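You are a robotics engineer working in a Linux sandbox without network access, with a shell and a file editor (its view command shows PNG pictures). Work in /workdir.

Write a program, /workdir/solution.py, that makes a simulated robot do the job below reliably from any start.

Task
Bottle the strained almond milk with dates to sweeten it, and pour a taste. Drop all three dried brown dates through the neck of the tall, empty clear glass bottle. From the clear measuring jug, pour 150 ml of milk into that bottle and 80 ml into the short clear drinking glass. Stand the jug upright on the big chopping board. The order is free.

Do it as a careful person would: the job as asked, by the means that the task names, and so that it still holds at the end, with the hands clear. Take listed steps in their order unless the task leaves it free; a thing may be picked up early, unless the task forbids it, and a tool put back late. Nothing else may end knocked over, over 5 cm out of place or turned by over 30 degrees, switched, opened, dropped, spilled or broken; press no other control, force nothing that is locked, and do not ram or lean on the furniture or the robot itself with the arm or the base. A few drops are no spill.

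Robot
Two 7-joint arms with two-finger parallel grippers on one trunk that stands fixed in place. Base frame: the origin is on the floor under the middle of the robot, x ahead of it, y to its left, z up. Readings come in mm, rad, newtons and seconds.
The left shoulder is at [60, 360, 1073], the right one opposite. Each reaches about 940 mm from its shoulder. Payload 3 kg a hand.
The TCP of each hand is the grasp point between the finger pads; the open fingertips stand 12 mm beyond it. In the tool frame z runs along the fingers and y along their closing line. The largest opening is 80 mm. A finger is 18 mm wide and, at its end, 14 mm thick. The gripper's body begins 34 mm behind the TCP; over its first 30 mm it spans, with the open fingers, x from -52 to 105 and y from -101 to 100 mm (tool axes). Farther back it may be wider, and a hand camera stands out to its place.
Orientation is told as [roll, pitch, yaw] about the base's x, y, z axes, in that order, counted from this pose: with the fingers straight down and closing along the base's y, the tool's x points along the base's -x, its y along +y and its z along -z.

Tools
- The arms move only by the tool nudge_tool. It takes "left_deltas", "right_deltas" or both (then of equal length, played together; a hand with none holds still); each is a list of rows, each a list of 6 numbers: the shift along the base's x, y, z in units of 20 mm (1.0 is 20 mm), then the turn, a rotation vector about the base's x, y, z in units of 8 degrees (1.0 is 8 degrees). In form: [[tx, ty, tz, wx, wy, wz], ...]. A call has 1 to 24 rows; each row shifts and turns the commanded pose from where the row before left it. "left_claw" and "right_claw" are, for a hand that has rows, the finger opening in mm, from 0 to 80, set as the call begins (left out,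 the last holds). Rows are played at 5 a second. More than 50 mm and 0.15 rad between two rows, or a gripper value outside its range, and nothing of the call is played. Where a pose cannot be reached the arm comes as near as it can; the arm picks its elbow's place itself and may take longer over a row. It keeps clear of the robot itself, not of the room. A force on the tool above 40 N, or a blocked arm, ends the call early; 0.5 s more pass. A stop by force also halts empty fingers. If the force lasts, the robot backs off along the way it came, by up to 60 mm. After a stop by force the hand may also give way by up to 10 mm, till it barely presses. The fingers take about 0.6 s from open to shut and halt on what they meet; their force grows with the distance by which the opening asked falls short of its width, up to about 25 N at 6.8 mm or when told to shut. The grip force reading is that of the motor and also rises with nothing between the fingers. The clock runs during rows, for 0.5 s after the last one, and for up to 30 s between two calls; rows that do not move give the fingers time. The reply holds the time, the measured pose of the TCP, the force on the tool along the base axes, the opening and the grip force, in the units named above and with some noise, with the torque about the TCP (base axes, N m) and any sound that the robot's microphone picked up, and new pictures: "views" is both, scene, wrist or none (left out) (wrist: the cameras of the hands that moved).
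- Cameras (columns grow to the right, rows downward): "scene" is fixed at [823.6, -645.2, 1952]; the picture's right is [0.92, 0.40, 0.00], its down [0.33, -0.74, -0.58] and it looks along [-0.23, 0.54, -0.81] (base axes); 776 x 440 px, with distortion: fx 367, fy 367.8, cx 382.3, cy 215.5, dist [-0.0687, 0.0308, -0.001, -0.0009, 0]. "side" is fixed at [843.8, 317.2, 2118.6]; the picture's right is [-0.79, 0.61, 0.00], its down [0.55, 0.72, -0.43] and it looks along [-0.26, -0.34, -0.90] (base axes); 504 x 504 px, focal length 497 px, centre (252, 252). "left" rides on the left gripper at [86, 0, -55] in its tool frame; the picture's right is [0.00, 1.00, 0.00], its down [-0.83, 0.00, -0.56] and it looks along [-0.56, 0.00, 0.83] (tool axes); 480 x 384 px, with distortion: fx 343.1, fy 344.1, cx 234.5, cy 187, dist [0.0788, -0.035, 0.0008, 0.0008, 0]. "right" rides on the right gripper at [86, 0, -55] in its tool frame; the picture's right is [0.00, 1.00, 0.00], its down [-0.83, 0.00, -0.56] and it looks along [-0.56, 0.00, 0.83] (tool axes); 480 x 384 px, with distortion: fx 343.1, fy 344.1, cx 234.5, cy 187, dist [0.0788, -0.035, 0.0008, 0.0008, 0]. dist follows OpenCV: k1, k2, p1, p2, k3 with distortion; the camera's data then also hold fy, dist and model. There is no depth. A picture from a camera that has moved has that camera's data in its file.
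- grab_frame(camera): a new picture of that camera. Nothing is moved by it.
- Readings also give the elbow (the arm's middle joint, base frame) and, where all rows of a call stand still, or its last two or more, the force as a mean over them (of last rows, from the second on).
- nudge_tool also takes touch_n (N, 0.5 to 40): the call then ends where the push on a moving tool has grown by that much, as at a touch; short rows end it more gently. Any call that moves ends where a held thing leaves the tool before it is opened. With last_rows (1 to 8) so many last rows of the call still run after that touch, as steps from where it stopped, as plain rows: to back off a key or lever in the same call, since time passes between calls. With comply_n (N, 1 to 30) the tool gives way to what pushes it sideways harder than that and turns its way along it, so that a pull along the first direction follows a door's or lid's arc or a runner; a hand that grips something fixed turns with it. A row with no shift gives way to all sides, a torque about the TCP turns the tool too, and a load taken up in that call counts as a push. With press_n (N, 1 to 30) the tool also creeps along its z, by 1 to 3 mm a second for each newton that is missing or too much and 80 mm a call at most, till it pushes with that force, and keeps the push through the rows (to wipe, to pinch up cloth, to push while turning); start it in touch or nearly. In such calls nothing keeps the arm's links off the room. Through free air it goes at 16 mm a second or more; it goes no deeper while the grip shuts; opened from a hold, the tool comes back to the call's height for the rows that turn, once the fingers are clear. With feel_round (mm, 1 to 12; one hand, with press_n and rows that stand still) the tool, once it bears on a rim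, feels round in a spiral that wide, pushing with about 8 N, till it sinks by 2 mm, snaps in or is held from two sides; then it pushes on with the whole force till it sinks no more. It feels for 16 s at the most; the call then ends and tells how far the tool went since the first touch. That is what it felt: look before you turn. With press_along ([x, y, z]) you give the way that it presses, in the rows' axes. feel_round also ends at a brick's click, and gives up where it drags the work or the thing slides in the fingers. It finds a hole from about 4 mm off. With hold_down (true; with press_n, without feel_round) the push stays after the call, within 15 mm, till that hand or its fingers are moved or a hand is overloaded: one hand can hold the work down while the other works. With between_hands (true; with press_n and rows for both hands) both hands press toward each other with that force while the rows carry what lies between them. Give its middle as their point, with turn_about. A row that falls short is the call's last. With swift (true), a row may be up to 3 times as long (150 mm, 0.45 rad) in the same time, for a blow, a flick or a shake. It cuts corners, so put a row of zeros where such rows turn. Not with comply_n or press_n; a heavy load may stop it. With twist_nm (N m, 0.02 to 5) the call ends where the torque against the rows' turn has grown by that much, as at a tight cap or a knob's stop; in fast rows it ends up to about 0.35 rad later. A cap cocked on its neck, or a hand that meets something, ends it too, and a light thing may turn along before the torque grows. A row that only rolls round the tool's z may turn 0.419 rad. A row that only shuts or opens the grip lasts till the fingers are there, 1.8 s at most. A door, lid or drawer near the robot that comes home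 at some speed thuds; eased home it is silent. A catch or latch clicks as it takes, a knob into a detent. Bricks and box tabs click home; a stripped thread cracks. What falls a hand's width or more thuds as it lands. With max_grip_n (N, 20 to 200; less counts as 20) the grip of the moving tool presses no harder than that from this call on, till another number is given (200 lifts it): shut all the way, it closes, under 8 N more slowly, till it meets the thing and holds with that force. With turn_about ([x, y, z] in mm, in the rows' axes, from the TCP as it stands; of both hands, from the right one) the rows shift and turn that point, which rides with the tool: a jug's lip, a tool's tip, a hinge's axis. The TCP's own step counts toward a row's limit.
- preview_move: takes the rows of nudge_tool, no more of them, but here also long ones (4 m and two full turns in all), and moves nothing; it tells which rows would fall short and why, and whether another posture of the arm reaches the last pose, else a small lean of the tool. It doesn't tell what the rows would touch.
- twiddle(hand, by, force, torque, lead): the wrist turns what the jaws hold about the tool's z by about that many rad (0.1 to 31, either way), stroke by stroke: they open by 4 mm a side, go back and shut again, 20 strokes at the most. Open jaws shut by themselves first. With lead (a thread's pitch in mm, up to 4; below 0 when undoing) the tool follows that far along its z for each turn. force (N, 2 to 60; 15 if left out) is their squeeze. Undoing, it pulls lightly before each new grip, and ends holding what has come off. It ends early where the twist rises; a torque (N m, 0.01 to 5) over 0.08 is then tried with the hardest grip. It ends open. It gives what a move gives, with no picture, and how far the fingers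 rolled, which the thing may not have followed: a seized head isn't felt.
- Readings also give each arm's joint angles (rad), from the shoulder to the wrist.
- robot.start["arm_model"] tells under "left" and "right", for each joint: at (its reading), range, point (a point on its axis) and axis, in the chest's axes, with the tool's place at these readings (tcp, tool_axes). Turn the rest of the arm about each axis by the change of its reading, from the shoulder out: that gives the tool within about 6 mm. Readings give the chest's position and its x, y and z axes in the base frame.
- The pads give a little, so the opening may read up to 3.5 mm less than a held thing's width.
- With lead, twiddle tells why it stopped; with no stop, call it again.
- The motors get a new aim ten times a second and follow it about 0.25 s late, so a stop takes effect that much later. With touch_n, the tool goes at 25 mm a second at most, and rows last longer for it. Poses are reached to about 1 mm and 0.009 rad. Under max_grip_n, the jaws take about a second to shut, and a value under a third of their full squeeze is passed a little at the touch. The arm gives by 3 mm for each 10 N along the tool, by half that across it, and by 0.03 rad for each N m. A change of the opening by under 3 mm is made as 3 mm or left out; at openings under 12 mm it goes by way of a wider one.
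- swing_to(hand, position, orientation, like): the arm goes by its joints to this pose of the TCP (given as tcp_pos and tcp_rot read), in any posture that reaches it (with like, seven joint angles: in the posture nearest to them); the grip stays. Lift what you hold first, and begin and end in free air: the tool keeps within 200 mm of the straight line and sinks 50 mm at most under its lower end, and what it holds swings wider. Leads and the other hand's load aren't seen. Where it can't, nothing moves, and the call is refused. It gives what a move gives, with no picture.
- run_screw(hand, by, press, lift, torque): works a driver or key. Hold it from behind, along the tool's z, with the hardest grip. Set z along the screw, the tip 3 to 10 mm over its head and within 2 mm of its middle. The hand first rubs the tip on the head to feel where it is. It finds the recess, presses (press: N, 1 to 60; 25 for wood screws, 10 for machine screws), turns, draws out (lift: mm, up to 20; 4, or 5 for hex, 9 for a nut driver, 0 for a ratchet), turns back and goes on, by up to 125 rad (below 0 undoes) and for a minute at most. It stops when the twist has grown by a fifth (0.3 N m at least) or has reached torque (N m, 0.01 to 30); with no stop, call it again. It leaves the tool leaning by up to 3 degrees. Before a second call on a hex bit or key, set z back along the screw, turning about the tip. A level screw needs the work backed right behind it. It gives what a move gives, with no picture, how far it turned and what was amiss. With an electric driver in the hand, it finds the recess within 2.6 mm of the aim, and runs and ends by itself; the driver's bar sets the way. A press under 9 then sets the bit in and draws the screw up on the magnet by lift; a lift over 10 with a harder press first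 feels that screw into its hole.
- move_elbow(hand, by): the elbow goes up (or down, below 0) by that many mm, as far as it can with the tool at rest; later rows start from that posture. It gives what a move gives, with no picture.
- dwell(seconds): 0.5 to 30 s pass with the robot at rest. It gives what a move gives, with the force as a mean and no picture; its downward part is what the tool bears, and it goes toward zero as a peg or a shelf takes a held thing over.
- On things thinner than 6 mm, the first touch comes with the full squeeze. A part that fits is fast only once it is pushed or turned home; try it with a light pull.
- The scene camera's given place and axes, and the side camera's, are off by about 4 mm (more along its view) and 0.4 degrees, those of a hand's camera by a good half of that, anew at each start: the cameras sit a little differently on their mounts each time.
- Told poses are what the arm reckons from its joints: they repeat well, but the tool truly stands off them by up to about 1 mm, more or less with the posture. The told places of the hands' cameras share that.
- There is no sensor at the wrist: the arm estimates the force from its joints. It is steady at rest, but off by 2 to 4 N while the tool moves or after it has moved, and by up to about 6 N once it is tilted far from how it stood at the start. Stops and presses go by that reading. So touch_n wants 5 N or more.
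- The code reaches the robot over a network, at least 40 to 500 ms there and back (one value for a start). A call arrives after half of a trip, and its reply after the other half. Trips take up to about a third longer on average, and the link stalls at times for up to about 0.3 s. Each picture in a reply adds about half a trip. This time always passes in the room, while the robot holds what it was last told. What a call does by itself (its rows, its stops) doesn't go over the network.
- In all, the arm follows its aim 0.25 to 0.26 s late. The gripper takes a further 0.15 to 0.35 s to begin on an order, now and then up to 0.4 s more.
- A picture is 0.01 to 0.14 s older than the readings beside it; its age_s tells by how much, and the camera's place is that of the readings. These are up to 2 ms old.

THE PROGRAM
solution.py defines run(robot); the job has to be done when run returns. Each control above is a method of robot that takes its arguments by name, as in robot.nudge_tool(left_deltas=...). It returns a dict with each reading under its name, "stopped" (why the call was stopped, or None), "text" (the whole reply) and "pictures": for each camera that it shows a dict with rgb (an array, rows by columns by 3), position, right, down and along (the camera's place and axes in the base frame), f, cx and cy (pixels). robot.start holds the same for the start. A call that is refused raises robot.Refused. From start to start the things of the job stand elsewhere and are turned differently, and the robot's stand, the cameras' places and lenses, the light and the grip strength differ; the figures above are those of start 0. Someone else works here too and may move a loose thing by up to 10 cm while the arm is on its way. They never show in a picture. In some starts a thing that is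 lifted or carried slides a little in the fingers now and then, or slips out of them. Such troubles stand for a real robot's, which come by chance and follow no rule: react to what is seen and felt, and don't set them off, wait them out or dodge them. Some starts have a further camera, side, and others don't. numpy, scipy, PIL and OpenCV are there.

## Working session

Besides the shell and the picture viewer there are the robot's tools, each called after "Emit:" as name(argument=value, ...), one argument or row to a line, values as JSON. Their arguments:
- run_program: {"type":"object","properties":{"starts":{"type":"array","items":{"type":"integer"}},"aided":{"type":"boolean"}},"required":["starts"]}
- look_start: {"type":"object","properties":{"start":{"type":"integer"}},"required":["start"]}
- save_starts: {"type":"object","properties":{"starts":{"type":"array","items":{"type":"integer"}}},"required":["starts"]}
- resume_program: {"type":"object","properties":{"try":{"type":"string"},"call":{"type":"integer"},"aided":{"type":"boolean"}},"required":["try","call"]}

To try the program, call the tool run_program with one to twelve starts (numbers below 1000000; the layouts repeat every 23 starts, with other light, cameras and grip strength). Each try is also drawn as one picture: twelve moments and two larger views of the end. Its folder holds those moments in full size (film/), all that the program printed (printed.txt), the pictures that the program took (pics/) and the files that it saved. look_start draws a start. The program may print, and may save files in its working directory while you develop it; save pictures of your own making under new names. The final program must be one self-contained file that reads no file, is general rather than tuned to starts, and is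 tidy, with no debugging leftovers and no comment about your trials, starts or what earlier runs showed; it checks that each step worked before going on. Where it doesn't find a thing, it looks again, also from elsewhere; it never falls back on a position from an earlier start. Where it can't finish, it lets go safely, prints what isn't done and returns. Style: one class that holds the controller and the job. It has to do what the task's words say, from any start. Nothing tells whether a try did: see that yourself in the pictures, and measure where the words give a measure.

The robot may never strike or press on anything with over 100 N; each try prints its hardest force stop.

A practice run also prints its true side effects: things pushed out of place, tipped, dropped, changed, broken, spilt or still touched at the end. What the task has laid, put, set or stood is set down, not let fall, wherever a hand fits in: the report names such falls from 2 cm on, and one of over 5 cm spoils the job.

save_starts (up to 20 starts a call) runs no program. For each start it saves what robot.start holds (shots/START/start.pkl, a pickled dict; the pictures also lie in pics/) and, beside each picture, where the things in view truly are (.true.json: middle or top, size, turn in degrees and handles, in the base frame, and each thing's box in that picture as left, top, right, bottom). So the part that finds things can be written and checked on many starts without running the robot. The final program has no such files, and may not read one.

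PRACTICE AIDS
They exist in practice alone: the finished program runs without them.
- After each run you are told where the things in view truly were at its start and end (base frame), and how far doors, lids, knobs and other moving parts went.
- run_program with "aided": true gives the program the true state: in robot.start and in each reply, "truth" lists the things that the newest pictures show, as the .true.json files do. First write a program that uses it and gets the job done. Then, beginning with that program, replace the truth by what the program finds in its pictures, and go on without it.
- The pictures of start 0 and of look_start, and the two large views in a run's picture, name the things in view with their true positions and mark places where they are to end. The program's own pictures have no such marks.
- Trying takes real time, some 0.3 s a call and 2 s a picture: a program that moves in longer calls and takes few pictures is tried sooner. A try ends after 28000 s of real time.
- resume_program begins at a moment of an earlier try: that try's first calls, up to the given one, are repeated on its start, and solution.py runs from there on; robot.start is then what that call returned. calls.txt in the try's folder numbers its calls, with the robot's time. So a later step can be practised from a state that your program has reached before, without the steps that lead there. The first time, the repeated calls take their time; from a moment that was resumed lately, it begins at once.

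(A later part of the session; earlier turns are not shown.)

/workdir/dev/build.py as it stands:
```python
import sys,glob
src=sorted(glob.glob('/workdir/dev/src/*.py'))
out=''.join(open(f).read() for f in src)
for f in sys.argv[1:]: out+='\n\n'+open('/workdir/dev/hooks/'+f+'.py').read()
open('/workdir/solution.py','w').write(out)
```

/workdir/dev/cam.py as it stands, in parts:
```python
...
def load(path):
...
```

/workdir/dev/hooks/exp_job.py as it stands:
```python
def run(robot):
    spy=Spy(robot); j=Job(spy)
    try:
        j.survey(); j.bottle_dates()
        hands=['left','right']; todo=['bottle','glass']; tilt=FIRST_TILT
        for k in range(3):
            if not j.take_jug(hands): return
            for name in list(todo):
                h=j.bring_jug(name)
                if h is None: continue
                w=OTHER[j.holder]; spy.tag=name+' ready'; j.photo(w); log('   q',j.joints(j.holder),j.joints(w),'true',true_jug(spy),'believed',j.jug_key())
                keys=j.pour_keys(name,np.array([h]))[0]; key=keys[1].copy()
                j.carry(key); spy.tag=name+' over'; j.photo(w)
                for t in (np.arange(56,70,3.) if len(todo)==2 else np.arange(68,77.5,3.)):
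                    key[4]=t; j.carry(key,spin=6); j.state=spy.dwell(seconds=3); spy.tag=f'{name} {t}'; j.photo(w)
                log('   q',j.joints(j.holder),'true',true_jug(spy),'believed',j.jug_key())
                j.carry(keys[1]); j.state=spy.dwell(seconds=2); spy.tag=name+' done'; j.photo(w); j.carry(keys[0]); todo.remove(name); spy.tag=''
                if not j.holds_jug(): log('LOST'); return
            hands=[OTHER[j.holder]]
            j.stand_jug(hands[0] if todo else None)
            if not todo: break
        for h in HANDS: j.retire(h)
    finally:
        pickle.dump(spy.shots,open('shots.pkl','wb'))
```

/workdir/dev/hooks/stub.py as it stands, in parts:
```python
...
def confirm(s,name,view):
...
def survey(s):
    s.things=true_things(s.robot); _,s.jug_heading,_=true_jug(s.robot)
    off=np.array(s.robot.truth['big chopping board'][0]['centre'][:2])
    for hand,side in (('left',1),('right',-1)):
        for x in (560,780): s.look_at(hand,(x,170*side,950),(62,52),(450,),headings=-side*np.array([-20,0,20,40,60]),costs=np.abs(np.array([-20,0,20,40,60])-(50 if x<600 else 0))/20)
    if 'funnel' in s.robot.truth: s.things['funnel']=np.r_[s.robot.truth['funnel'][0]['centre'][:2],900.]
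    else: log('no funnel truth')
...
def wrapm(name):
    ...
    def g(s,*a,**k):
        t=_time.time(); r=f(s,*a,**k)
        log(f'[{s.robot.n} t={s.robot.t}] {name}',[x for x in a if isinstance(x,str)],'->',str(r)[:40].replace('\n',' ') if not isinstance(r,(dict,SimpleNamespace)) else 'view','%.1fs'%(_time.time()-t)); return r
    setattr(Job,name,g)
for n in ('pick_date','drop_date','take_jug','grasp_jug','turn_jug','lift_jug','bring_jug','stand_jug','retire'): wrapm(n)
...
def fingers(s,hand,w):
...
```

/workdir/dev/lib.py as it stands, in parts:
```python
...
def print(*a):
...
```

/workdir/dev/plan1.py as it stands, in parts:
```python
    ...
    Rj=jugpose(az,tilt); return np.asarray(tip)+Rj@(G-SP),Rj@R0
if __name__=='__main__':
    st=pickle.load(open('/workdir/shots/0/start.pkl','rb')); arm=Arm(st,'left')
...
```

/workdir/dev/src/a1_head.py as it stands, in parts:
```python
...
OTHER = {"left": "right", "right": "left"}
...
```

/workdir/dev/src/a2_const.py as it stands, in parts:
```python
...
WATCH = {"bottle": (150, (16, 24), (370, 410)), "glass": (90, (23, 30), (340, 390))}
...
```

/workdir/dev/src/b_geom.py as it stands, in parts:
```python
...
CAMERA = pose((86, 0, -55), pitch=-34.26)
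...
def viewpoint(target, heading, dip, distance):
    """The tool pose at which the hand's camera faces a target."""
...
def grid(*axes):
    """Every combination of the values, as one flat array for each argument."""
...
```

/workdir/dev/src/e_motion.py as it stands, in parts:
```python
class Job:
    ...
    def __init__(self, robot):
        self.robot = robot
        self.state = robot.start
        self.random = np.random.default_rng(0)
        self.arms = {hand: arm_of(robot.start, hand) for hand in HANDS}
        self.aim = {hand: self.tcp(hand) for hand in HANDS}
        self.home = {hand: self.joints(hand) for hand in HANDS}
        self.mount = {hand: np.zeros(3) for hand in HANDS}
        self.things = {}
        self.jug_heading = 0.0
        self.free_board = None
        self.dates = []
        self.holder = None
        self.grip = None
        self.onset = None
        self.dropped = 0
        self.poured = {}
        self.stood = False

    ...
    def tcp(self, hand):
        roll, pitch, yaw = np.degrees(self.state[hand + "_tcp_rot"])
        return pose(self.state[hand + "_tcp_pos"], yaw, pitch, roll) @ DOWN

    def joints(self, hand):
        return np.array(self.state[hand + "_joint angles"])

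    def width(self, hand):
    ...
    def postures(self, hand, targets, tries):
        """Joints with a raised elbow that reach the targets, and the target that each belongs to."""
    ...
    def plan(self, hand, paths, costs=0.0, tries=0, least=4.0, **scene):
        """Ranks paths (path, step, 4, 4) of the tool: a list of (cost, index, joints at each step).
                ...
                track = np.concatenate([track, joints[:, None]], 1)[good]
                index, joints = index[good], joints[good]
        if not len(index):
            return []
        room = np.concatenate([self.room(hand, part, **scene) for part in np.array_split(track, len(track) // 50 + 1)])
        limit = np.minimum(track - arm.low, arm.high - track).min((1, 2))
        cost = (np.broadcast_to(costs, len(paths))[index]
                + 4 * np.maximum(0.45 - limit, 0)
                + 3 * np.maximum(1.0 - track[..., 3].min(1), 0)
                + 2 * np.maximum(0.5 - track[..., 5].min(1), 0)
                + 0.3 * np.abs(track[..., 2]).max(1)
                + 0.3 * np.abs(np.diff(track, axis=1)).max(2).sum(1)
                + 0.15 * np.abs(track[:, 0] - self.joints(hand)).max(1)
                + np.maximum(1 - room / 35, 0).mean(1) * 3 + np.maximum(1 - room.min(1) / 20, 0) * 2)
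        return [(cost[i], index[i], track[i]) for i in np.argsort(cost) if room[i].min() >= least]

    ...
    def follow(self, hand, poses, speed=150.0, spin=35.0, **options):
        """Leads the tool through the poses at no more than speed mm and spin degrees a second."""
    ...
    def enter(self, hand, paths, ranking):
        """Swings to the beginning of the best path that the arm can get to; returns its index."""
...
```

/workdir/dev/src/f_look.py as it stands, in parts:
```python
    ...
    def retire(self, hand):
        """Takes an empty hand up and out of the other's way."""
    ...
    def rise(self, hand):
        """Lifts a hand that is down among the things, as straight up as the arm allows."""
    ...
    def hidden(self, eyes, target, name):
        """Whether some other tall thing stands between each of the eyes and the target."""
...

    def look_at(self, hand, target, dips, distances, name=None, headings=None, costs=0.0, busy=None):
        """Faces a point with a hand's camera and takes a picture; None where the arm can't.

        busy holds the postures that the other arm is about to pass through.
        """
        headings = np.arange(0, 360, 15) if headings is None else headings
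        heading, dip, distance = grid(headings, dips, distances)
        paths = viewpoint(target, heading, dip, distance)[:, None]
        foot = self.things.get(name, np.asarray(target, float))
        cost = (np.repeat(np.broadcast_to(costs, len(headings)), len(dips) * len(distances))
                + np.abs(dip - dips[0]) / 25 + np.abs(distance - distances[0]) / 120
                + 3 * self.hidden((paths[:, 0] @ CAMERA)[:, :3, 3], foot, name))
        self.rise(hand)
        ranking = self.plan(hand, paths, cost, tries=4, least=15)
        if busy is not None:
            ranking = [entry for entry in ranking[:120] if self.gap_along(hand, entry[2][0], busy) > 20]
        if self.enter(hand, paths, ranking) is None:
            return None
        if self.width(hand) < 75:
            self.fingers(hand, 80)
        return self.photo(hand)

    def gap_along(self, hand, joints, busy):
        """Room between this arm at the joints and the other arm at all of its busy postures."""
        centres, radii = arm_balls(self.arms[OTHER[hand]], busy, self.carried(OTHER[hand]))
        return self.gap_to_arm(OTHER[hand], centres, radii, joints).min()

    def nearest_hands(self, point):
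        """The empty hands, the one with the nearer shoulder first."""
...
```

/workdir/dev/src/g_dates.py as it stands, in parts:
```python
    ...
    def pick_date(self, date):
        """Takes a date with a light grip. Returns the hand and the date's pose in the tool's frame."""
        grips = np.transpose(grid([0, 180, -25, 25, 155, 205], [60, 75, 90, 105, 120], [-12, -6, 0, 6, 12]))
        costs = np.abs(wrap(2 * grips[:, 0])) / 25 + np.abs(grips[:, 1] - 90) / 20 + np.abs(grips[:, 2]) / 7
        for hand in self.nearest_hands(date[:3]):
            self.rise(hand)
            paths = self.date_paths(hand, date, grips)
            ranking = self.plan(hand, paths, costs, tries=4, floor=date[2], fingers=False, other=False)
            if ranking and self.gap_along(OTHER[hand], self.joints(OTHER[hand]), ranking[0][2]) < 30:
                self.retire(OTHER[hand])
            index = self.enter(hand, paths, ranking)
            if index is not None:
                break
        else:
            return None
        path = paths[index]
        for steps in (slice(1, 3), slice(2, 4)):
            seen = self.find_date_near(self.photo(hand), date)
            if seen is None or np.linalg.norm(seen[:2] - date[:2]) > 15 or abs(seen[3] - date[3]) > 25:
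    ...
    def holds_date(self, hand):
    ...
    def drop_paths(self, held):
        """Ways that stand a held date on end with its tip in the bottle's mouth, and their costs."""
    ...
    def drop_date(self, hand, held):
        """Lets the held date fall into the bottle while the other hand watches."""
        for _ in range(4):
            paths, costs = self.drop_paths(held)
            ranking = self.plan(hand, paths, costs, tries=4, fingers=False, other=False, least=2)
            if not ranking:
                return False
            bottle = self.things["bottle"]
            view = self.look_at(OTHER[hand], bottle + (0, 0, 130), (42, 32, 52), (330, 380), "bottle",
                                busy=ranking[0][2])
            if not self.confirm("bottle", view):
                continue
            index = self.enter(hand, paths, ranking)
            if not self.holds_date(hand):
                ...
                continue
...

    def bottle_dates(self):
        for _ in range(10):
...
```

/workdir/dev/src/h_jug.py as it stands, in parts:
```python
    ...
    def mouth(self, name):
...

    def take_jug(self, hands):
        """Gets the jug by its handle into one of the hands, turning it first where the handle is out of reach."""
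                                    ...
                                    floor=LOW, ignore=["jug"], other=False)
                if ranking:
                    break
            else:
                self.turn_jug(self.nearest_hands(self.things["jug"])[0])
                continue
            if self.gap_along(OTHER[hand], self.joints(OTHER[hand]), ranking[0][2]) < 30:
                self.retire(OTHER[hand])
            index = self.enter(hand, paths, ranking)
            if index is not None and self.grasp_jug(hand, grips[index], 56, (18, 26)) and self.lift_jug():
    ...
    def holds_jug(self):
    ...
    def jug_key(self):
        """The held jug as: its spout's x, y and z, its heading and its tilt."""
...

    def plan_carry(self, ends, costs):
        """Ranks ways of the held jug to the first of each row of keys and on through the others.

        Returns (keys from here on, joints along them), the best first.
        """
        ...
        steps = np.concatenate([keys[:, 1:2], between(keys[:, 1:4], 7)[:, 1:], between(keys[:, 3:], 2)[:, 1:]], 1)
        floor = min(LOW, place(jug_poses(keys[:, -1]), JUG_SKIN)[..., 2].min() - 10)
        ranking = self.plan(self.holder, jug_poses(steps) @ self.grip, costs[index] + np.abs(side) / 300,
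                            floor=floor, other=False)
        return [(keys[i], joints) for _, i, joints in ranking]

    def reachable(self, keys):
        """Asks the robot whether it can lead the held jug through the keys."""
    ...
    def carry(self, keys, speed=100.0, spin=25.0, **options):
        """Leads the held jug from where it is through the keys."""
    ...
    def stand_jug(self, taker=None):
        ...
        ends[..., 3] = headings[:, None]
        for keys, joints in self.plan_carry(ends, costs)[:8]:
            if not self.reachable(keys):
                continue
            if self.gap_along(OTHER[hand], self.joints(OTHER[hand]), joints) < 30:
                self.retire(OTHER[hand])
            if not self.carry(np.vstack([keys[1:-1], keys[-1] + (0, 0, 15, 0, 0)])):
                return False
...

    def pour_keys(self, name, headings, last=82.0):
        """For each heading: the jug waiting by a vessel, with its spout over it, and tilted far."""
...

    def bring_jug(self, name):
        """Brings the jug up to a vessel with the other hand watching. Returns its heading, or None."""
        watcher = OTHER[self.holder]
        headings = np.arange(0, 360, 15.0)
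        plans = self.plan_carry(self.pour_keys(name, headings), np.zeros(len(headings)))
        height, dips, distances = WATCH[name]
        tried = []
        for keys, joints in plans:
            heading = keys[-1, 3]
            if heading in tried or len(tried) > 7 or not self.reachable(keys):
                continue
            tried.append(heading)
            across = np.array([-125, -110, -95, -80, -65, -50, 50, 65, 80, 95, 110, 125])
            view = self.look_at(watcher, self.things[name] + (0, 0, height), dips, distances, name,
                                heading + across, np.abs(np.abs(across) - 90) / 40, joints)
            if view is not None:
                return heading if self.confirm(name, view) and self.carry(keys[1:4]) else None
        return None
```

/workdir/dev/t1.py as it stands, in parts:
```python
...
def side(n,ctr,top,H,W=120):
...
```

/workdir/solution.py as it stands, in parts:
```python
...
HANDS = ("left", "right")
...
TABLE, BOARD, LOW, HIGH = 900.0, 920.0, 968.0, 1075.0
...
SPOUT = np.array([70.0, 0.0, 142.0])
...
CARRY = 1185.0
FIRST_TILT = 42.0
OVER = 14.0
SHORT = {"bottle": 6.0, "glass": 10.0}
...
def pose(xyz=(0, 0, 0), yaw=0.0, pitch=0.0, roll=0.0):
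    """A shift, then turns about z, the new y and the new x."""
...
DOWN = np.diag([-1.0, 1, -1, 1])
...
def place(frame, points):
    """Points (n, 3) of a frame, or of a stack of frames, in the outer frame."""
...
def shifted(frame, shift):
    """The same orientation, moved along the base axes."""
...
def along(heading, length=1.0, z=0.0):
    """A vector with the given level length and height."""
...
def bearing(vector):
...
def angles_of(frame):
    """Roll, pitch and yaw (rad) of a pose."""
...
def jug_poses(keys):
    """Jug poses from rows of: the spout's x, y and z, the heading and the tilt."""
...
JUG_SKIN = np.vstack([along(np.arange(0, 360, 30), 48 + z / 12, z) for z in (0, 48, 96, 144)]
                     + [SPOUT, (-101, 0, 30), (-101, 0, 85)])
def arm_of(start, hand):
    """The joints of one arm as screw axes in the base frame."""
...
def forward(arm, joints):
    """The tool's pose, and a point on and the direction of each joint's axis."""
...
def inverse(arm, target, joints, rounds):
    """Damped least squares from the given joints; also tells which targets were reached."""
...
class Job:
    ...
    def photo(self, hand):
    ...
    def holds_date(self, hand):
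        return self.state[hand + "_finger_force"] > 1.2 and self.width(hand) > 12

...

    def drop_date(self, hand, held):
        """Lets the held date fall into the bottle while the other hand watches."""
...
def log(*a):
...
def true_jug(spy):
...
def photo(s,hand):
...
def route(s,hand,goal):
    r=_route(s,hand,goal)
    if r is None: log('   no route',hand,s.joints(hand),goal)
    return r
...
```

```bash
cd /workdir; for d in runs/013_start0 runs/013_start2 runs/013_start15 runs/014_start22; do ls -l --time-style=+%T $d/solution.py $d/pics/000_left.png $d/log.txt $d/film.png | awk '{printf "%s %s | ",$6,$7}'; echo; done; python3 - <<'E'
import pickle
S=pickle.load(open('/workdir/runs/014_start22/shots.pkl','rb'))
print(len(S),S[0]['taken'],S[0]['truth'].keys())
print([(s['tag'].split('/')[:2],s['note'],s['hand'][0]) for s in S][:3])
E
ls -l --time-style=+%T runs/014_start22/pics/*.png | awk '{printf "%s %s | ",$6,substr($7,23)}'
```

```text
00:00:00 runs/013_start0/film.png | 11:41:49 runs/013_start0/log.txt | 00:00:00 runs/013_start0/pics/000_left.png | 11:39:29 runs/013_start0/solution.py | 
00:00:00 runs/013_start2/film.png | 11:41:37 runs/013_start2/log.txt | 00:00:00 runs/013_start2/pics/000_left.png | 11:39:30 runs/013_start2/solution.py | 
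00:00:00 runs/013_start15/film.png | 11:40:24 runs/013_start15/log.txt | 00:00:00 runs/013_start15/pics/000_left.png | 11:39:30 runs/013_start15/solution.py | 
00:00:00 runs/014_start22/film.png | 12:05:04 runs/014_start22/log.txt | 00:00:00 runs/014_start22/pics/000_left.png | 11:48:22 runs/014_start22/solution.py | 
36  dict_keys(['dried date', 'glass bottle', 'measuring jug', 'drinking glass', 'big chopping board', 'funnel', 'bottle lid'])
[(['look_at', 'survey'], '', 'l'), (['look_at', 'survey'], '', 'l'), (['look_at', 'survey'], '', 'r')]
00:00:00 000_left.png | 00:00:00 000_right.png | 00:00:00 000_scene.png | 00:00:00 000_side.png | 00:00:00 002_left.png | 00:00:00 005_left.png | 00:00:00 007_right.png | 00:00:00 010_right.png | 00:00:00 011_scene.png | 00:00:00 014_right.png | 00:00:00 017_right.png | 00:00:00 025_left.png | 00:00:00 029_left.png | 00:00:00 035_left.png | 00:00:00 036_scene.png | 00:00:00 042_right.png | 00:00:00 044_right.png | 00:00:00 051_left.png | 00:00:00 055_left.png | 00:00:00 060_left.png | 00:00:00 061_scene.png | 00:00:00 065_right.png | 00:00:00 067_right.png | 00:00:00 074_left.png | 00:00:00 078_left.png | 00:00:00 083_left.png | 00:00:00 088_left.png | 00:00:00 101_left.png | 00:00:00 103_left.png | 00:00:00 116_right.png | 00:00:00 120_right.png | 00:00:00 123_right.png | 00:00:00 126_right.png | 00:00:00 130_right.png | 00:00:00 133_right.png | 00:00:00 137_right.png | 00:00:00 141_right.png | 00:00:00 144_right.png | 00:00:00 155_left.png | 00:00:00 159_right.png | 00:00:00 173_right.png | 00:00:00 177_left.png | 00:00:00 190_left.png | 
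```

View /workdir/runs/014_start22/film.png

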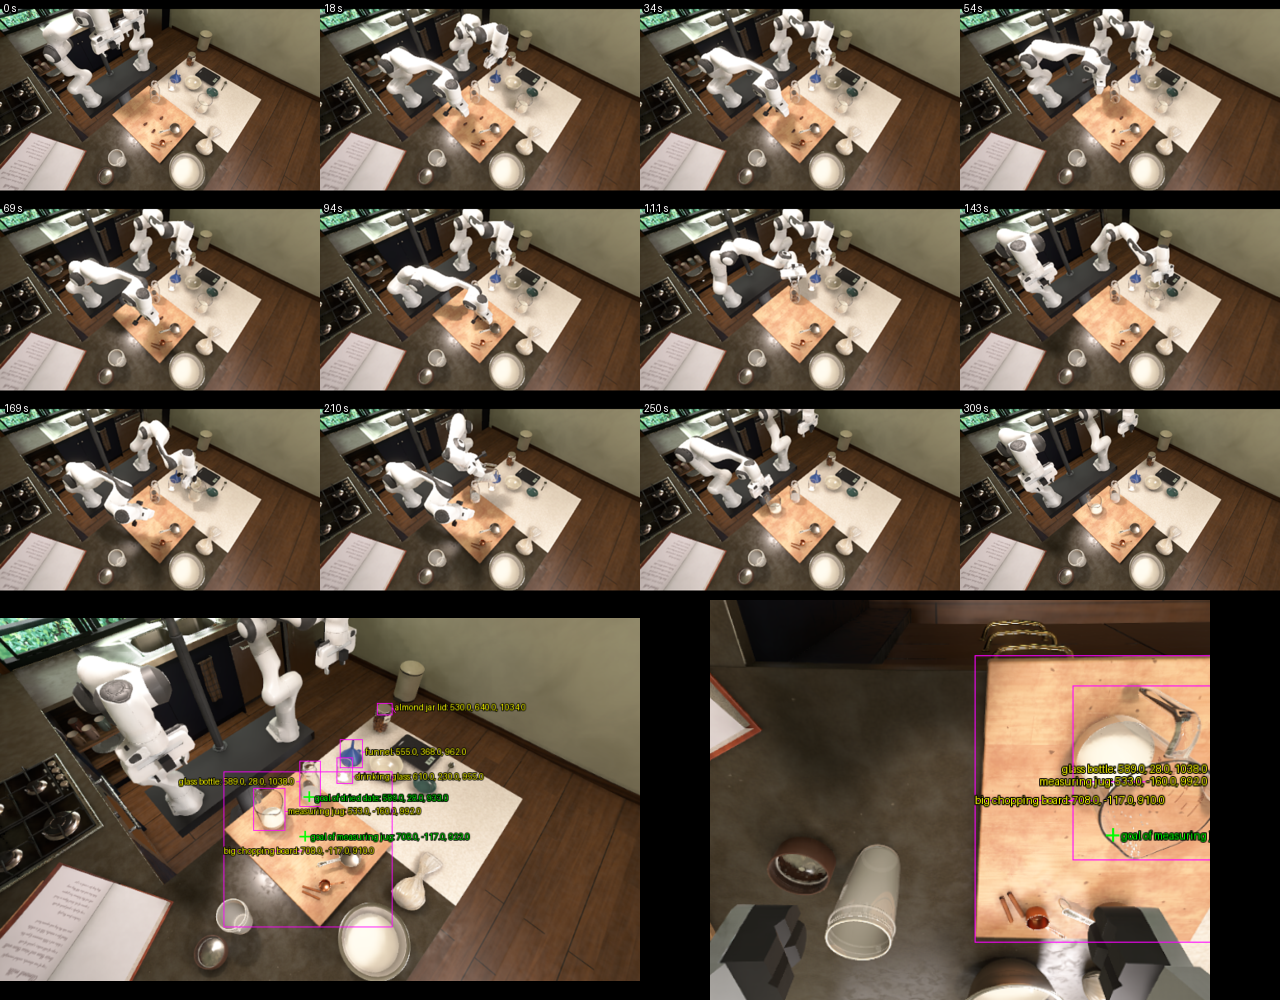

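```bash
cd /workdir
python3 - <<'E'
p='/workdir/dev/src/h_jug.py'; s=open(p).read()
a=s.index("    def pour_keys("); b=s.index("    def bring_jug(")
s=s[:a]+'''    def pour_key(self, name, heading, tilt):
        """The jug with its spout over a vessel, and its belly clear of the low things."""
        belly = SPOUT[2] * np.cos(np.radians(tilt)) - 22 * np.sin(np.radians(tilt))
        x, y, z = self.mouth(name) + along(heading, -SHORT[name], OVER)
        return np.array([x, y, max(z, LOW + 10 + belly), heading, tilt])

    def waiting_key(self, name, heading):
        """The jug beside a vessel, ready to come over it."""
        x, y, z = self.mouth(name) + along(heading, -60, 35)
        return np.array([x, y, max(z, CARRY - 40), heading, 28.0])

'''+s[b:]
s=s.replace('''        plans = self.plan_carry(self.pour_keys(name, headings), np.zeros(len(headings)))
''','''        ends = [[self.waiting_key(name, heading)] + [self.pour_key(name, heading, tilt) for tilt in (self.dry_tilt, 82)]
                for heading in headings]
        plans = self.plan_carry(np.array(ends), np.zeros(len(headings)))
''')
s=s.replace('''        floor = min(LOW, place(jug_poses(keys[:, -1]), JUG_SKIN)[..., 2].min() - 10)
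''','')
s=s.replace("def plan_carry(self, ends, costs):","def plan_carry(self, ends, costs, floor=LOW):")
s=s.replace("self.plan_carry(ends, costs)[:8]","self.plan_carry(ends, costs, BOARD - 20)[:8]")
open(p,'w').write(s)
p='/workdir/dev/src/e_motion.py'; s=open(p).read()
s=s.replace("self.onset = None","self.dry_tilt = FIRST_TILT")
s=s.replace("+ 3 * np.maximum(1.0 - track[..., 3].min(1), 0)","+ 3 * np.maximum(1.0 - track[..., 3].min(1), 0) + 0.8 * np.maximum(1.7 - track[..., 3].min(1), 0)")
open(p,'w').write(s)
p='/workdir/dev/hooks/exp_job.py'; s=open(p).read()
a=s.index("                keys=j.pour_keys"); b=s.index("                if not j.holds_jug()")
s=s[:a]+'''                j.carry(j.pour_key(name,h,j.dry_tilt)); spy.tag=name+' over'; j.photo(w)
                first=len(todo)==2; span=12 if name=='bottle' else 6
                for t in (np.arange(57,57+span+1,3.) if first else j.dry_tilt+6+np.arange(3,span+1,3.)):
                    j.carry(j.pour_key(name,h,t),spin=6); j.state=spy.dwell(seconds=2.5); spy.tag=f'{name} {t}'; j.photo(w)
                log('   q',j.joints(j.holder),'true',true_jug(spy),'believed',j.jug_key())
                j.dry_tilt=t-6
                j.carry(j.pour_key(name,h,t-15)); j.state=spy.dwell(seconds=1); spy.tag=name+' done'; j.photo(w); j.carry(j.waiting_key(name,h)); todo.remove(name); spy.tag=''
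'''+s[b:]
open(p,'w').write(s)
E
cat > dev/fake.py <<'E'
import sys,os,json,glob,pickle,time
import numpy as np
src=open('/workdir/solution.py').read(); exec(src)
class Fake:
    class Refused(Exception): pass
    def __init__(s,n,jitter=0):
        s.start=pickle.load(open(f'/workdir/shots/{n}/start.pkl','rb')); th={}
        for f in glob.glob(f'/workdir/shots/{n}/pics/*.true.json'):
            for t in json.load(open(f))['things']: th[(t['name'],tuple(t['centre']))]=t
        s.th=list(th.values()); s.t=0
        bx=[t for t in s.th if 'board' in t['name']][0]
        off={2:(0,-50),4:(0,-50),6:(50,0),8:(-50,-50),9:(0,50),10:(-50,-50),13:(-50,-50),15:(50,50),17:(0,-50),18:(0,-50),19:(-50,-50),20:(50,50),5:(0,50)}.get(n%23,(0,0))
        s.th.append(dict(name='funnel',centre=[555+off[0],368+off[1],962],yaw=90,tilt=0))
        if jitter:
            r=np.random.default_rng(jitter*100+n); R={'dried date':22,'glass bottle':48,'measuring jug':85,'drinking glass':40,'funnel':65}
            for t in s.th:
                if t['name'] in R and t['name']!='funnel' and r.random()<0.4:
                    for k in range(50):
                        c=np.array(t['centre'])+along(r.uniform(0,360),r.uniform(40,100))
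                        L=np.linalg.inv(pose(bx['centre'],bx['yaw']))@np.r_[c,1]; e=max(abs(L[0])-220,abs(L[1])-280)
                        ok=(e<-R[t['name']]) if t['name'] in('dried date','glass bottle') else e>R[t['name']]*.7 and c[0]>380
                        if ok and all(np.hypot(*(c-u['centre'])[:2])>R[t['name']]+R[u['name']] for u in s.th if u is not t and u['name'] in R):
                            t['centre']=list(c); t['yaw']+=r.uniform(-30,30); break
        s.arms={h:arm_of(s.start,h) for h in HANDS}; s.q={h:np.array(s.start[h+'_joint angles']) for h in HANDS}
        s.aim={h:forward(s.arms[h],s.q[h])[0] for h in HANDS}; s.w={h:80. for h in HANDS}; s.held={h:None for h in HANDS}; s.start['truth']=s.th; s.start.update(s.rep())
    def rep(s,**k):
        r=dict(stopped=None,text='',truth=s.th,time_s=round(s.t,1),pictures={c:{} for c in('left','right','scene')},**k)
        for h in HANDS:
            T=forward(s.arms[h],s.q[h])[0]; r[h+'_tcp_pos']=T[:3,3]; r[h+'_tcp_rot']=angles_of(T@DOWN); r[h+'_joint angles']=s.q[h]; r[h+'_width']=s.w[h]; r[h+'_finger_force']=5. if s.held[h] else 0.
            if s.held[h]:
                t,G=s.held[h]; O=T@G; t['centre']=list(O[:3,3].round(1)); t['yaw']=float(bearing(O[:3,1])-90)
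        return r
    def nudge_tool(s,**k):
        for h in HANDS:
            if h+'_deltas' not in k: continue
            if h+'_claw' in k:
                w=k[h+'_claw']; T=s.aim[h]
                if w>25 and s.held[h]:
                    t=s.held[h][0]; s.held[h]=None
                    if 'date' in t['name']: t['centre'][2]=938
                s.w[h]=w
                if w<20:
                    for t in s.th:
                        d=np.linalg.norm(T[:3,3]-t['centre'])
                        if 'date' in t['name'] and d<15: s.w[h]=17.5
                        elif 'jug' in t['name'] and d<105: s.w[h]=22 if (np.linalg.inv(pose(t['centre'],t['yaw']))@T)[0,3]>45 else 4.5
                        else: continue
                        s.held[h]=(t,np.linalg.inv(T)@pose(t['centre'],t['yaw']))
            s.t+=.6
            for row in k[h+'_deltas']:
                row=np.array(row,float); assert np.linalg.norm(row[:3])<=2.5 and np.linalg.norm(row[3:])*8<=8.59
                s.t+=.2
                if not row.any(): continue
                T=shifted(s.aim[h],row[:3]*20); T[:3,:3]=Rotation.from_rotvec(row[3:]*8,degrees=True).as_matrix()@T[:3,:3]; s.aim[h]=T
                q,ok=inverse(s.arms[h],T[None],s.q[h][None],5); s.q[h]=q[0]
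                if not ok[0]: s.aim[h]=forward(s.arms[h],q[0])[0]; break
        return s.rep()
    def swing_to(s,hand,position,orientation,like):
        r,p,y=np.degrees(orientation); T=pose(position,y,p,r)@DOWN; q,ok=inverse(s.arms[hand],T[None],np.array([like]),6); s.q[hand]=q[0]; s.aim[hand]=T; s.t+=2.5; return s.rep()
    def preview_move(s,**k): assert len(list(k.values())[0])<=24; return dict(text='every row is in reach',stopped=None)
    def grab_frame(s,camera): return s.rep()
    def dwell(s,seconds): s.t+=seconds; return s.rep()
if __name__=='__main__':
    jit=int(os.environ.get('JIT',0))
    for n in map(int,sys.argv[1:]):
        d=f'/tmp/fake/{jit}_{n}'; os.makedirs(d,exist_ok=True); os.chdir(d); open('log.txt','w'); t=time.time(); f=Fake(n,jit)
        try: run(f)
        except Exception as e:
            import traceback; traceback.print_exc()
        L=open('log.txt').read().split('\n')
        o=[l.split('] ')[1].rsplit(' ',1)[0].replace("['",'').replace("']",'').replace(' -> ',':').replace(' []','')[:22] for l in L if l.startswith('[') and any(k in l for k in('turn_jug','bring','stand','take_jug','False','None')) and 'retire' not in l]
        print(n,'cpu %.0f sim %.0f'%(time.time()-t,f.t),'drops',sum('drop_date' in l and 'True' in l for l in L),'noroute',sum('no route' in l for l in L),'notarr',sum('not arr' in l for l in L),' | '.join(o),flush=True)
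E
python3 dev/build.py log stub exp_job; export OMP_NUM_THREADS=1; (python3 dev/fake.py $(seq 0 2 22) > /tmp/f0.txt 2>&1 & python3 dev/fake.py $(seq 1 2 22) > /tmp/f1.txt 2>&1; wait); cat /tmp/f0.txt /tmp/f1.txt
```

```text
0 cpu 2 sim 189 drops 3 noroute 0 notarr 0 take_jug | bring_jug | bring_jug | stand_jug
2 cpu 2 sim 180 drops 3 noroute 0 notarr 0 take_jug | bring_jug | bring_jug | stand_jug
4 cpu 2 sim 187 drops 3 noroute 0 notarr 0 take_jug | bring_jug | bring_jug | stand_jug
6 cpu 2 sim 184 drops 3 noroute 0 notarr 0 take_jug | bring_jug | bring_jug | stand_jug
8 cpu 3 sim 187 drops 3 noroute 5 notarr 0 take_jug | bring_jug | bring_jug | stand_jug
10 cpu 2 sim 175 drops 3 noroute 0 notarr 0 take_jug | bring_jug | bring_jug | stand_jug
12 cpu 3 sim 200 drops 3 noroute 0 notarr 0 turn_jug | take_jug | bring_jug | bring_jug | stand_jug
14 cpu 3 sim 203 drops 3 noroute 0 notarr 0 turn_jug | take_jug | bring_jug | bring_jug | stand_jug
16 cpu 2 sim 185 drops 3 noroute 0 notarr 0 take_jug | bring_jug | bring_jug | stand_jug
18 cpu 2 sim 185 drops 3 noroute 0 notarr 0 take_jug | bring_jug | bring_jug | stand_jug
20 cpu 2 sim 175 drops 3 noroute 0 notarr 0 take_jug | bring_jug | bring_jug | stand_jug
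22 cpu 2 sim 206 drops 3 noroute 0 notarr 0 turn_jug | take_jug | bring_jug | bring_jug | stand_jug
1 cpu 2 sim 183 drops 3 noroute 0 notarr 0 take_jug | bring_jug | bring_jug | stand_jug
3 cpu 2 sim 187 drops 3 noroute 0 notarr 0 take_jug | bring_jug | bring_jug | stand_jug
5 cpu 3 sim 170 drops 0 noroute 0 notarr 0 drop_date | pick_date | pick_date | pick_date | pick_date | pick_date | pick_date | pick_date | pick_date | pick_date | take_jug | bring_jug | bring_jug | stand_jug | take_jug | bring_jug | stand_jug | take_jug | bring_jug | stand_jug
7 cpu 2 sim 181 drops 3 noroute 0 notarr 0 take_jug | bring_jug | bring_jug | stand_jug
9 cpu 2 sim 184 drops 3 noroute 0 notarr 0 take_jug | bring_jug | bring_jug | stand_jug
11 cpu 2 sim 180 drops 3 noroute 0 notarr 0 take_jug | bring_jug | bring_jug | stand_jug
13 cpu 2 sim 189 drops 3 noroute 1 notarr 0 take_jug | bring_jug | bring_jug | stand_jug
15 cpu 3 sim 210 drops 3 noroute 0 notarr 0 turn_jug | take_jug | bring_jug | bring_jug | stand_jug
17 cpu 3 sim 208 drops 3 noroute 0 notarr 0 turn_jug | take_jug | bring_jug | bring_jug | stand_jug
19 cpu 3 sim 144 drops 0 noroute 0 notarr 0 drop_date | pick_date | pick_date | pick_date | pick_date | pick_date | pick_date | pick_date | pick_date | pick_date | take_jug | bring_jug | bring_jug | stand_jug
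21 cpu 2 sim 186 drops 3 noroute 0 notarr 0 take_jug | bring_jug | bring_jug | stand_jug
```

```bash
cd /workdir; head -8 /tmp/fake/0_19/log.txt; echo; head -4 /tmp/fake/0_5/log.txt; tail -32 /tmp/fake/0_5/log.txt; grep -B1 -A1 "no route" /tmp/fake/0_8/log.txt | head -20
```

```text
   fingers right 16.5 17.5 5.0
[17 t=22.8] pick_date [] -> ('right', array([[-1. ,  0. ,  0. ,  0.  0.2s
[17 t=22.8] drop_date ['right'] -> False 0.7s
MOVED date [ 550.6 -266.8  928.  -266. ] [ 594.8 -258.4  928.  -266. ]
[20 t=25.3] pick_date [] -> None 0.1s
MOVED date [ 506.4 -275.2  928.  -266. ] [ 550.6 -266.8  928.  -266. ]
[23 t=27.8] pick_date [] -> None 0.1s
MOVED date [ 462.2 -283.6  928.  -266. ] [ 506.4 -275.2  928.  -266. ]

   fingers right 16.5 17.5 5.0
[17 t=22.8] pick_date [] -> ('right', array([[-1. ,  0. ,  0. , -0.  0.2s
[17 t=22.8] drop_date ['right'] -> False 0.4s
MOVED date [477.8 -72.  928.  -86. ] [514.9 -46.5 928.  -86. ]
   jug [685.13 260.09 900.  ] 159.0 0
   fingers left 0 22 5.0
[51 t=56.8] grasp_jug ['left'] -> True 0.0s
[53 t=60.6] lift_jug [] -> True 0.0s
[53 t=60.6] take_jug [] -> True 0.1s
[53 t=60.6] bring_jug ['bottle'] -> None 0.0s
[63 t=77.2] bring_jug ['glass'] -> -45.0 0.3s
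   q [-0.71 -1.16  0.38  2.54  0.05  1.81 -1.34] [ 0.83 -0.5   0.06  2.55  0.51  0.64 -0.85] true (array([ 274.02,  382.98, 1052.  ]), -45.00000000000031, 0) believed [ 339.57  317.43 1145.    -45.     28.  ]
   q [-0.88 -0.88  1.03  2.36 -0.06  1.89 -1.07] true (array([314.92, 342.08, 996.7 ]), -45.00000000001481, 0) believed [ 374.93  282.07 1023.    -45.     63.  ]
[81 t=98.8] retire ['right'] -> None 0.0s
   jug [549.97  -7.99 918.  ] -49.833650730791476 0
[88 t=115.0] stand_jug ['right'] -> True 0.3s
[89 t=117.5] retire ['left'] -> None 0.0s
   jug [549.97  -7.99 918.  ] -49.833650730791476 0
   fingers right 0 22 5.0
[95 t=126.5] grasp_jug ['right'] -> True 0.0s
[97 t=129.9] lift_jug [] -> True 0.0s
[97 t=129.9] take_jug [] -> True 0.1s
[102 t=129.9] bring_jug ['bottle'] -> None 0.2s
   jug [552.01 -43.95 918.  ] -49.62244471404213 0
[109 t=141.1] stand_jug ['left'] -> True 0.3s
[111 t=146.1] retire ['right'] -> None 0.0s
   jug [552.01 -43.95 918.  ] -49.62244471404213 0
   fingers left 0 22 5.0
[116 t=152.6] grasp_jug ['left'] -> True 0.0s
[118 t=156.0] lift_jug [] -> True 0.0s
[118 t=156.0] take_jug [] -> True 0.1s
[118 t=156.0] bring_jug ['bottle'] -> None 0.0s
   jug [594.05 -28.01 918.  ] -49.91067320591486 0
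[125 t=167.6] stand_jug ['right'] -> True 0.3s
[126 t=170.1] retire ['left'] -> None 0.0s
[126 t=170.1] retire ['right'] -> None 0.0s
[17 t=22.8] pick_date [] -> ('right', array([[-1. ,  0. ,  0. ,  0.  0.2s
   no route right [ 0.29 -0.02 -0.13  1.97 -0.    1.2  -1.46] [ 1.06  0.26 -0.07  1.74 -1.27  1.95 -1.07]
   no route right [ 0.29 -0.02 -0.13  1.97 -0.    1.2  -1.46] [ 1.09  0.26 -0.1   1.74 -1.26  1.94 -1.07]
   dates [[np.float64(525.6), np.float64(-43.2), 938], [739.0, -259.0, 927.0], [700.0, -134.0, 928.0]]
--
[36 t=49.4] pick_date [] -> ('right', array([[-1. ,  0. ,  0. ,  0.  0.2s
   no route right [ 0.14  0.26  0.01  1.6  -0.    1.28 -1.49] [ 0.98  0.26  0.02  1.74 -1.28  1.96 -1.07]
   no route right [ 0.14  0.26  0.01  1.6  -0.    1.28 -1.49] [ 0.97  0.26  0.03  1.74 -1.28  1.97 -1.07]
   no route right [ 0.14  0.26  0.01  1.6  -0.    1.28 -1.49] [ 1.06  0.26 -0.07  1.74 -1.27  1.95 -1.07]
   dates [[np.float64(525.6), np.float64(-43.2), 938], [np.float64(526.5), np.float64(-43.5), 938], [700.0, -134.0, 928.0]]
```

```bash
cd /workdir; python3 - <<'E'
p='/workdir/dev/src/f_look.py'; s=open(p).read()
a=s.index("    def look_at("); b=s.index("    def gap_along(")
s=s[:a]+'''    def viewpoints(self, hand, target, dips, distances, name, headings, costs, **scene):
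        """Poses from which a hand's camera faces a point, and their ranking; the first values are preferred."""
        heading, dip, distance = grid(headings, dips, distances)
        paths = viewpoint(target, heading, dip, distance)[:, None]
        foot = self.things.get(name, np.asarray(target, float))
        cost = (np.repeat(costs, len(dips) * len(distances))
                + np.abs(dip - dips[0]) / 25 + np.abs(distance - distances[0]) / 120
                + 3 * self.hidden((paths[:, 0] @ CAMERA)[:, :3, 3], foot, name))
        return paths, self.plan(hand, paths, cost, tries=4, least=15, **scene)

    def look_from(self, hand, paths, ranking):
        """A picture from the best of the viewpoints, or None where the arm gets to none of them."""
        self.rise(hand)
        if self.enter(hand, paths, ranking) is None:
            return None
        if self.width(hand) < 75:
            self.fingers(hand, 80)
        return self.photo(hand)

    def look_at(self, hand, target, dips, distances, name=None, aside=0.0):
        """A picture of a point from the hand's own side, or from so many degrees round from there."""
        turns = np.arange(-90, 91, 15)
        headings = bearing(target - self.arms[hand].shoulder) + aside + turns
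        return self.look_from(hand, *self.viewpoints(hand, target, dips, distances, name, headings, np.abs(turns) / 40))

    def make_way(self, hand, busy):
        """Retires a hand that is in the way of the other arm's coming postures."""
        if self.gap_along(hand, self.joints(hand), busy) < 30:
            self.retire(hand)

'''+s[b:]
open(p,'w').write(s)
p='/workdir/dev/src/g_dates.py'; s=open(p).read()
s=s.replace('''            if ranking and self.gap_along(OTHER[hand], self.joints(OTHER[hand]), ranking[0][2]) < 30:
                self.retire(OTHER[hand])
''','''            if ranking:
                self.make_way(OTHER[hand], ranking[0][2])
''')
s=s.replace("for hand in self.nearest_hands(date[:3]):","for hand in self.nearest_hands((date[:3] + self.things[\"bottle\"]) / 2):")
a=s.index("        for _ in range(4):\n            paths, costs"); b=s.index("    def bottle_dates(")
s=s[:a]+'''        watcher = OTHER[hand]
        outward = -np.sign(self.arms[watcher].shoulder[1])
        for aside in (25, 25, 55, 0, 25):
            view = self.look_at(watcher, self.things["bottle"] + (0, 0, 130), (42, 32, 52), (340, 390), "bottle",
                                aside * outward)
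            if not self.confirm("bottle", view):
                continue
            paths, costs = self.drop_paths(held)
            index = self.enter(hand, paths, self.plan(hand, paths, costs, tries=4, fingers=False, least=2))
            if not self.holds_date(hand):
                return False
            if index is None:
                continue
            planned = self.things["bottle"]
            inside = self.follow(hand, paths[index, 1], touch_n=8)
            before = self.photo(watcher)
            inside = inside and self.confirm("bottle", before) and np.linalg.norm(self.things["bottle"] - planned) < 4
            if inside:
                self.fingers(hand, 34)
            self.follow(hand, paths[index, 0])
            if inside:
                return self.date_arrived(before, self.photo(watcher))
        return False

'''+s[b:]
open(p,'w').write(s)
p='/workdir/dev/src/h_jug.py'; s=open(p).read()
s=s.replace('''            if self.gap_along(OTHER[hand], self.joints(OTHER[hand]), ranking[0][2]) < 30:
                self.retire(OTHER[hand])
''','''            self.make_way(OTHER[hand], ranking[0][2])
''')
s=s.replace('''            if self.gap_along(OTHER[hand], self.joints(OTHER[hand]), joints) < 30:
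                self.retire(OTHER[hand])
''','''            self.make_way(OTHER[hand], joints)
''')
a=s.index("    def bring_jug(")
s=s[:a]+'''    def bring_jug(self, name):
        """Brings the jug up to a vessel, with the other hand watching from the side.

        Returns the jug's heading and the watcher's first picture, or None where this hand can't pour there.
        """
        watcher = OTHER[self.holder]
        self.confirm(name, self.look_at(watcher, self.mouth(name) - (0, 0, 70), (58, 48), (320, 400), name))
        headings = np.arange(0, 360, 15.0)
        ends = [[self.waiting_key(name, heading)] + [self.pour_key(name, heading, tilt) for tilt in (self.dry_tilt, 82)]
                for heading in headings]
        height, dips, distances = WATCH[name]
        across = np.array([-125, -110, -95, -80, -65, -50, 50, 65, 80, 95, 110, 125])
        options = {}
        for cost, keys, joints in self.plan_carry(np.array(ends), np.zeros(len(headings))):
            heading = keys[-1, 3]
            if heading not in options and len(options) < 8:
                paths, ranking = self.viewpoints(watcher, self.things[name] + (0, 0, height), dips, distances, name,
                                                 heading + across, np.abs(np.abs(across) - 90) / 40, other=False)
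                ranking = [entry for entry in ranking[:60] if self.gap_along(watcher, entry[2][0], joints[-5:]) > 30]
                options[heading] = (cost + (ranking[0][0] if ranking else np.inf), keys, joints, paths, ranking)
        for cost, keys, joints, paths, ranking in sorted(options.values(), key=lambda option: option[0]):
            if ranking and self.reachable(keys):
                self.make_way(watcher, joints)
                view = self.look_from(watcher, paths, ranking) if self.carry(keys[1:4]) else None
                return None if view is None else (keys[-1, 3], view)
        return None
'''
s=s.replace("return [(keys[i], joints) for _, i, joints in ranking]","return [(cost, keys[i], joints) for cost, i, joints in ranking]")
s=s.replace("Returns (keys from here on, joints along them), the best first.","Returns (cost, keys from here on, joints along them), the best first.")
s=s.replace("for keys, joints in self.plan_carry(ends, costs, BOARD - 20)","for _, keys, joints in self.plan_carry(ends, costs, BOARD - 20)")
open(p,'w').write(s)
p='/workdir/dev/hooks/stub.py'; s=open(p).read()
a=s.index("        for x in (560,780)"); b=s.index("    if 'funnel' in")
s=s[:a]+"        for x,aside in ((780,0),(560,-35*side)): s.look_at(hand,np.array([x,170*side,950.]),(62,52),(450,),aside=aside)\n"+s[b:]
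s=s.replace("str(r)[:40].replace('\\n',' ') if not isinstance(r,(dict,SimpleNamespace)) else 'view'","str(r[0] if isinstance(r,tuple) else r)[:20]")
open(p,'w').write(s)
p='/workdir/dev/hooks/exp_job.py'; s=open(p).read()
s=s.replace("                if h is None: continue\n","                if h is None: continue\n                h=h[0]\n").replace("spy.tag=name+' ready'; j.photo(w); ","")
open(p,'w').write(s)
p='/workdir/dev/fake.py'; s=open(p).read()
s=s.replace('''.replace("['",'').replace("']",'').replace(' -> ',':').replace(' []','')[:22]''','''.replace("['",'').replace("']",'').replace(' -> ',':').replace(' []','').replace('_jug','')[:22]''').replace("l.split('] ')[1]","l.split('] ',1)[1]")
open(p,'w').write(s)
E
cat > dev/fakeall.sh <<'E'
export OMP_NUM_THREADS=1; cd /workdir; (python3 dev/fake.py $(seq 0 2 22) > /tmp/f0.txt 2>&1 & python3 dev/fake.py $(seq 1 2 22) > /tmp/f1.txt 2>&1; wait); cat /tmp/f0.txt /tmp/f1.txt | sort -n | cut -c1-260
E
python3 dev/build.py log stub exp_job; bash dev/fakeall.sh
```

```text
0 cpu 3 sim 193 drops 3 noroute 0 notarr 0 take:True | bring bottle:-135.0 | bring glass:-45.0 | stand:True
1 cpu 3 sim 195 drops 3 noroute 0 notarr 0 take:True | bring bottle:-135.0 | bring glass:-60.0 | stand:True
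2 cpu 2 sim 181 drops 3 noroute 0 notarr 0 take:True | bring bottle:-119.9999 | bring glass:-149.99999 | stand:True
3 cpu 2 sim 186 drops 3 noroute 0 notarr 0 take:True | bring bottle:-135.0 | bring glass:-44.999999 | stand:True
4 cpu 2 sim 195 drops 3 noroute 0 notarr 0 take:True | bring bottle:-120.0 | bring glass:-134.99999 | stand:True
5 cpu 3 sim 177 drops 0 noroute 0 notarr 0 drop_date right:False | pick_date:None | pick_date:None | pick_date:None | pick_date:None | pick_date:None | pick_date:None | pick_date:None | pick_date:None | pick_date:None | take:True | bring bottle:None | bring gl
6 cpu 2 sim 185 drops 3 noroute 0 notarr 0 take:True | bring bottle:-120.0 | bring glass:30.0000000 | stand:True
7 cpu 2 sim 188 drops 3 noroute 0 notarr 0 take:True | bring bottle:-119.9999 | bring glass:-44.999999 | stand:True
8 cpu 2 sim 182 drops 3 noroute 0 notarr 0 take:True | bring bottle:-150.0 | bring glass:-135.00000 | stand:True
9 cpu 2 sim 191 drops 3 noroute 0 notarr 0 take:True | bring bottle:-135.0 | bring glass:-29.999999 | stand:True
10 cpu 3 sim 189 drops 3 noroute 0 notarr 0 take:True | bring bottle:-150.0 | bring glass:-45.000000 | stand:True
11 cpu 2 sim 191 drops 3 noroute 0 notarr 0 take:True | bring bottle:-135.0 | bring glass:-45.0 | stand:True
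12 cpu 3 sim 209 drops 3 noroute 0 notarr 0 turn left:None | take:True | bring bottle:-135.0 | bring glass:-74.999999 | stand:True
13 cpu 3 sim 198 drops 3 noroute 0 notarr 0 take:True | bring bottle:-150.0 | bring glass:-45.000000 | stand:True
14 cpu 3 sim 214 drops 3 noroute 0 notarr 0 turn left:None | take:True | bring bottle:-120.0000 | bring glass:-135.0 | stand:True
15 cpu 3 sim 220 drops 3 noroute 0 notarr 0 turn left:None | take:True | bring bottle:-104.9999 | bring glass:-134.99999 | stand:True
16 cpu 2 sim 196 drops 3 noroute 0 notarr 0 take:True | bring bottle:-135.0 | bring glass:-59.999999 | stand:True
17 cpu 3 sim 216 drops 3 noroute 0 notarr 0 turn left:None | take:True | bring bottle:-119.9999 | bring glass:-59.999999 | stand:True
18 cpu 2 sim 196 drops 3 noroute 0 notarr 0 take:True | bring bottle:-120.0 | bring glass:-149.99999 | stand:True
19 cpu 3 sim 178 drops 3 noroute 0 notarr 0 take:True | bring bottle:-150.0 | bring glass:-150.00000 | stand:True
20 cpu 2 sim 180 drops 3 noroute 0 notarr 0 take:True | bring bottle:-104.9999 | bring glass:-44.999999 | stand:True
21 cpu 3 sim 192 drops 3 noroute 0 notarr 0 take:True | bring bottle:-135.0 | bring glass:-59.999999 | stand:True
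22 cpu 3 sim 212 drops 3 noroute 0 notarr 0 turn left:None | take:True | bring bottle:-135.0000 | bring glass:15.0 | stand:True
```

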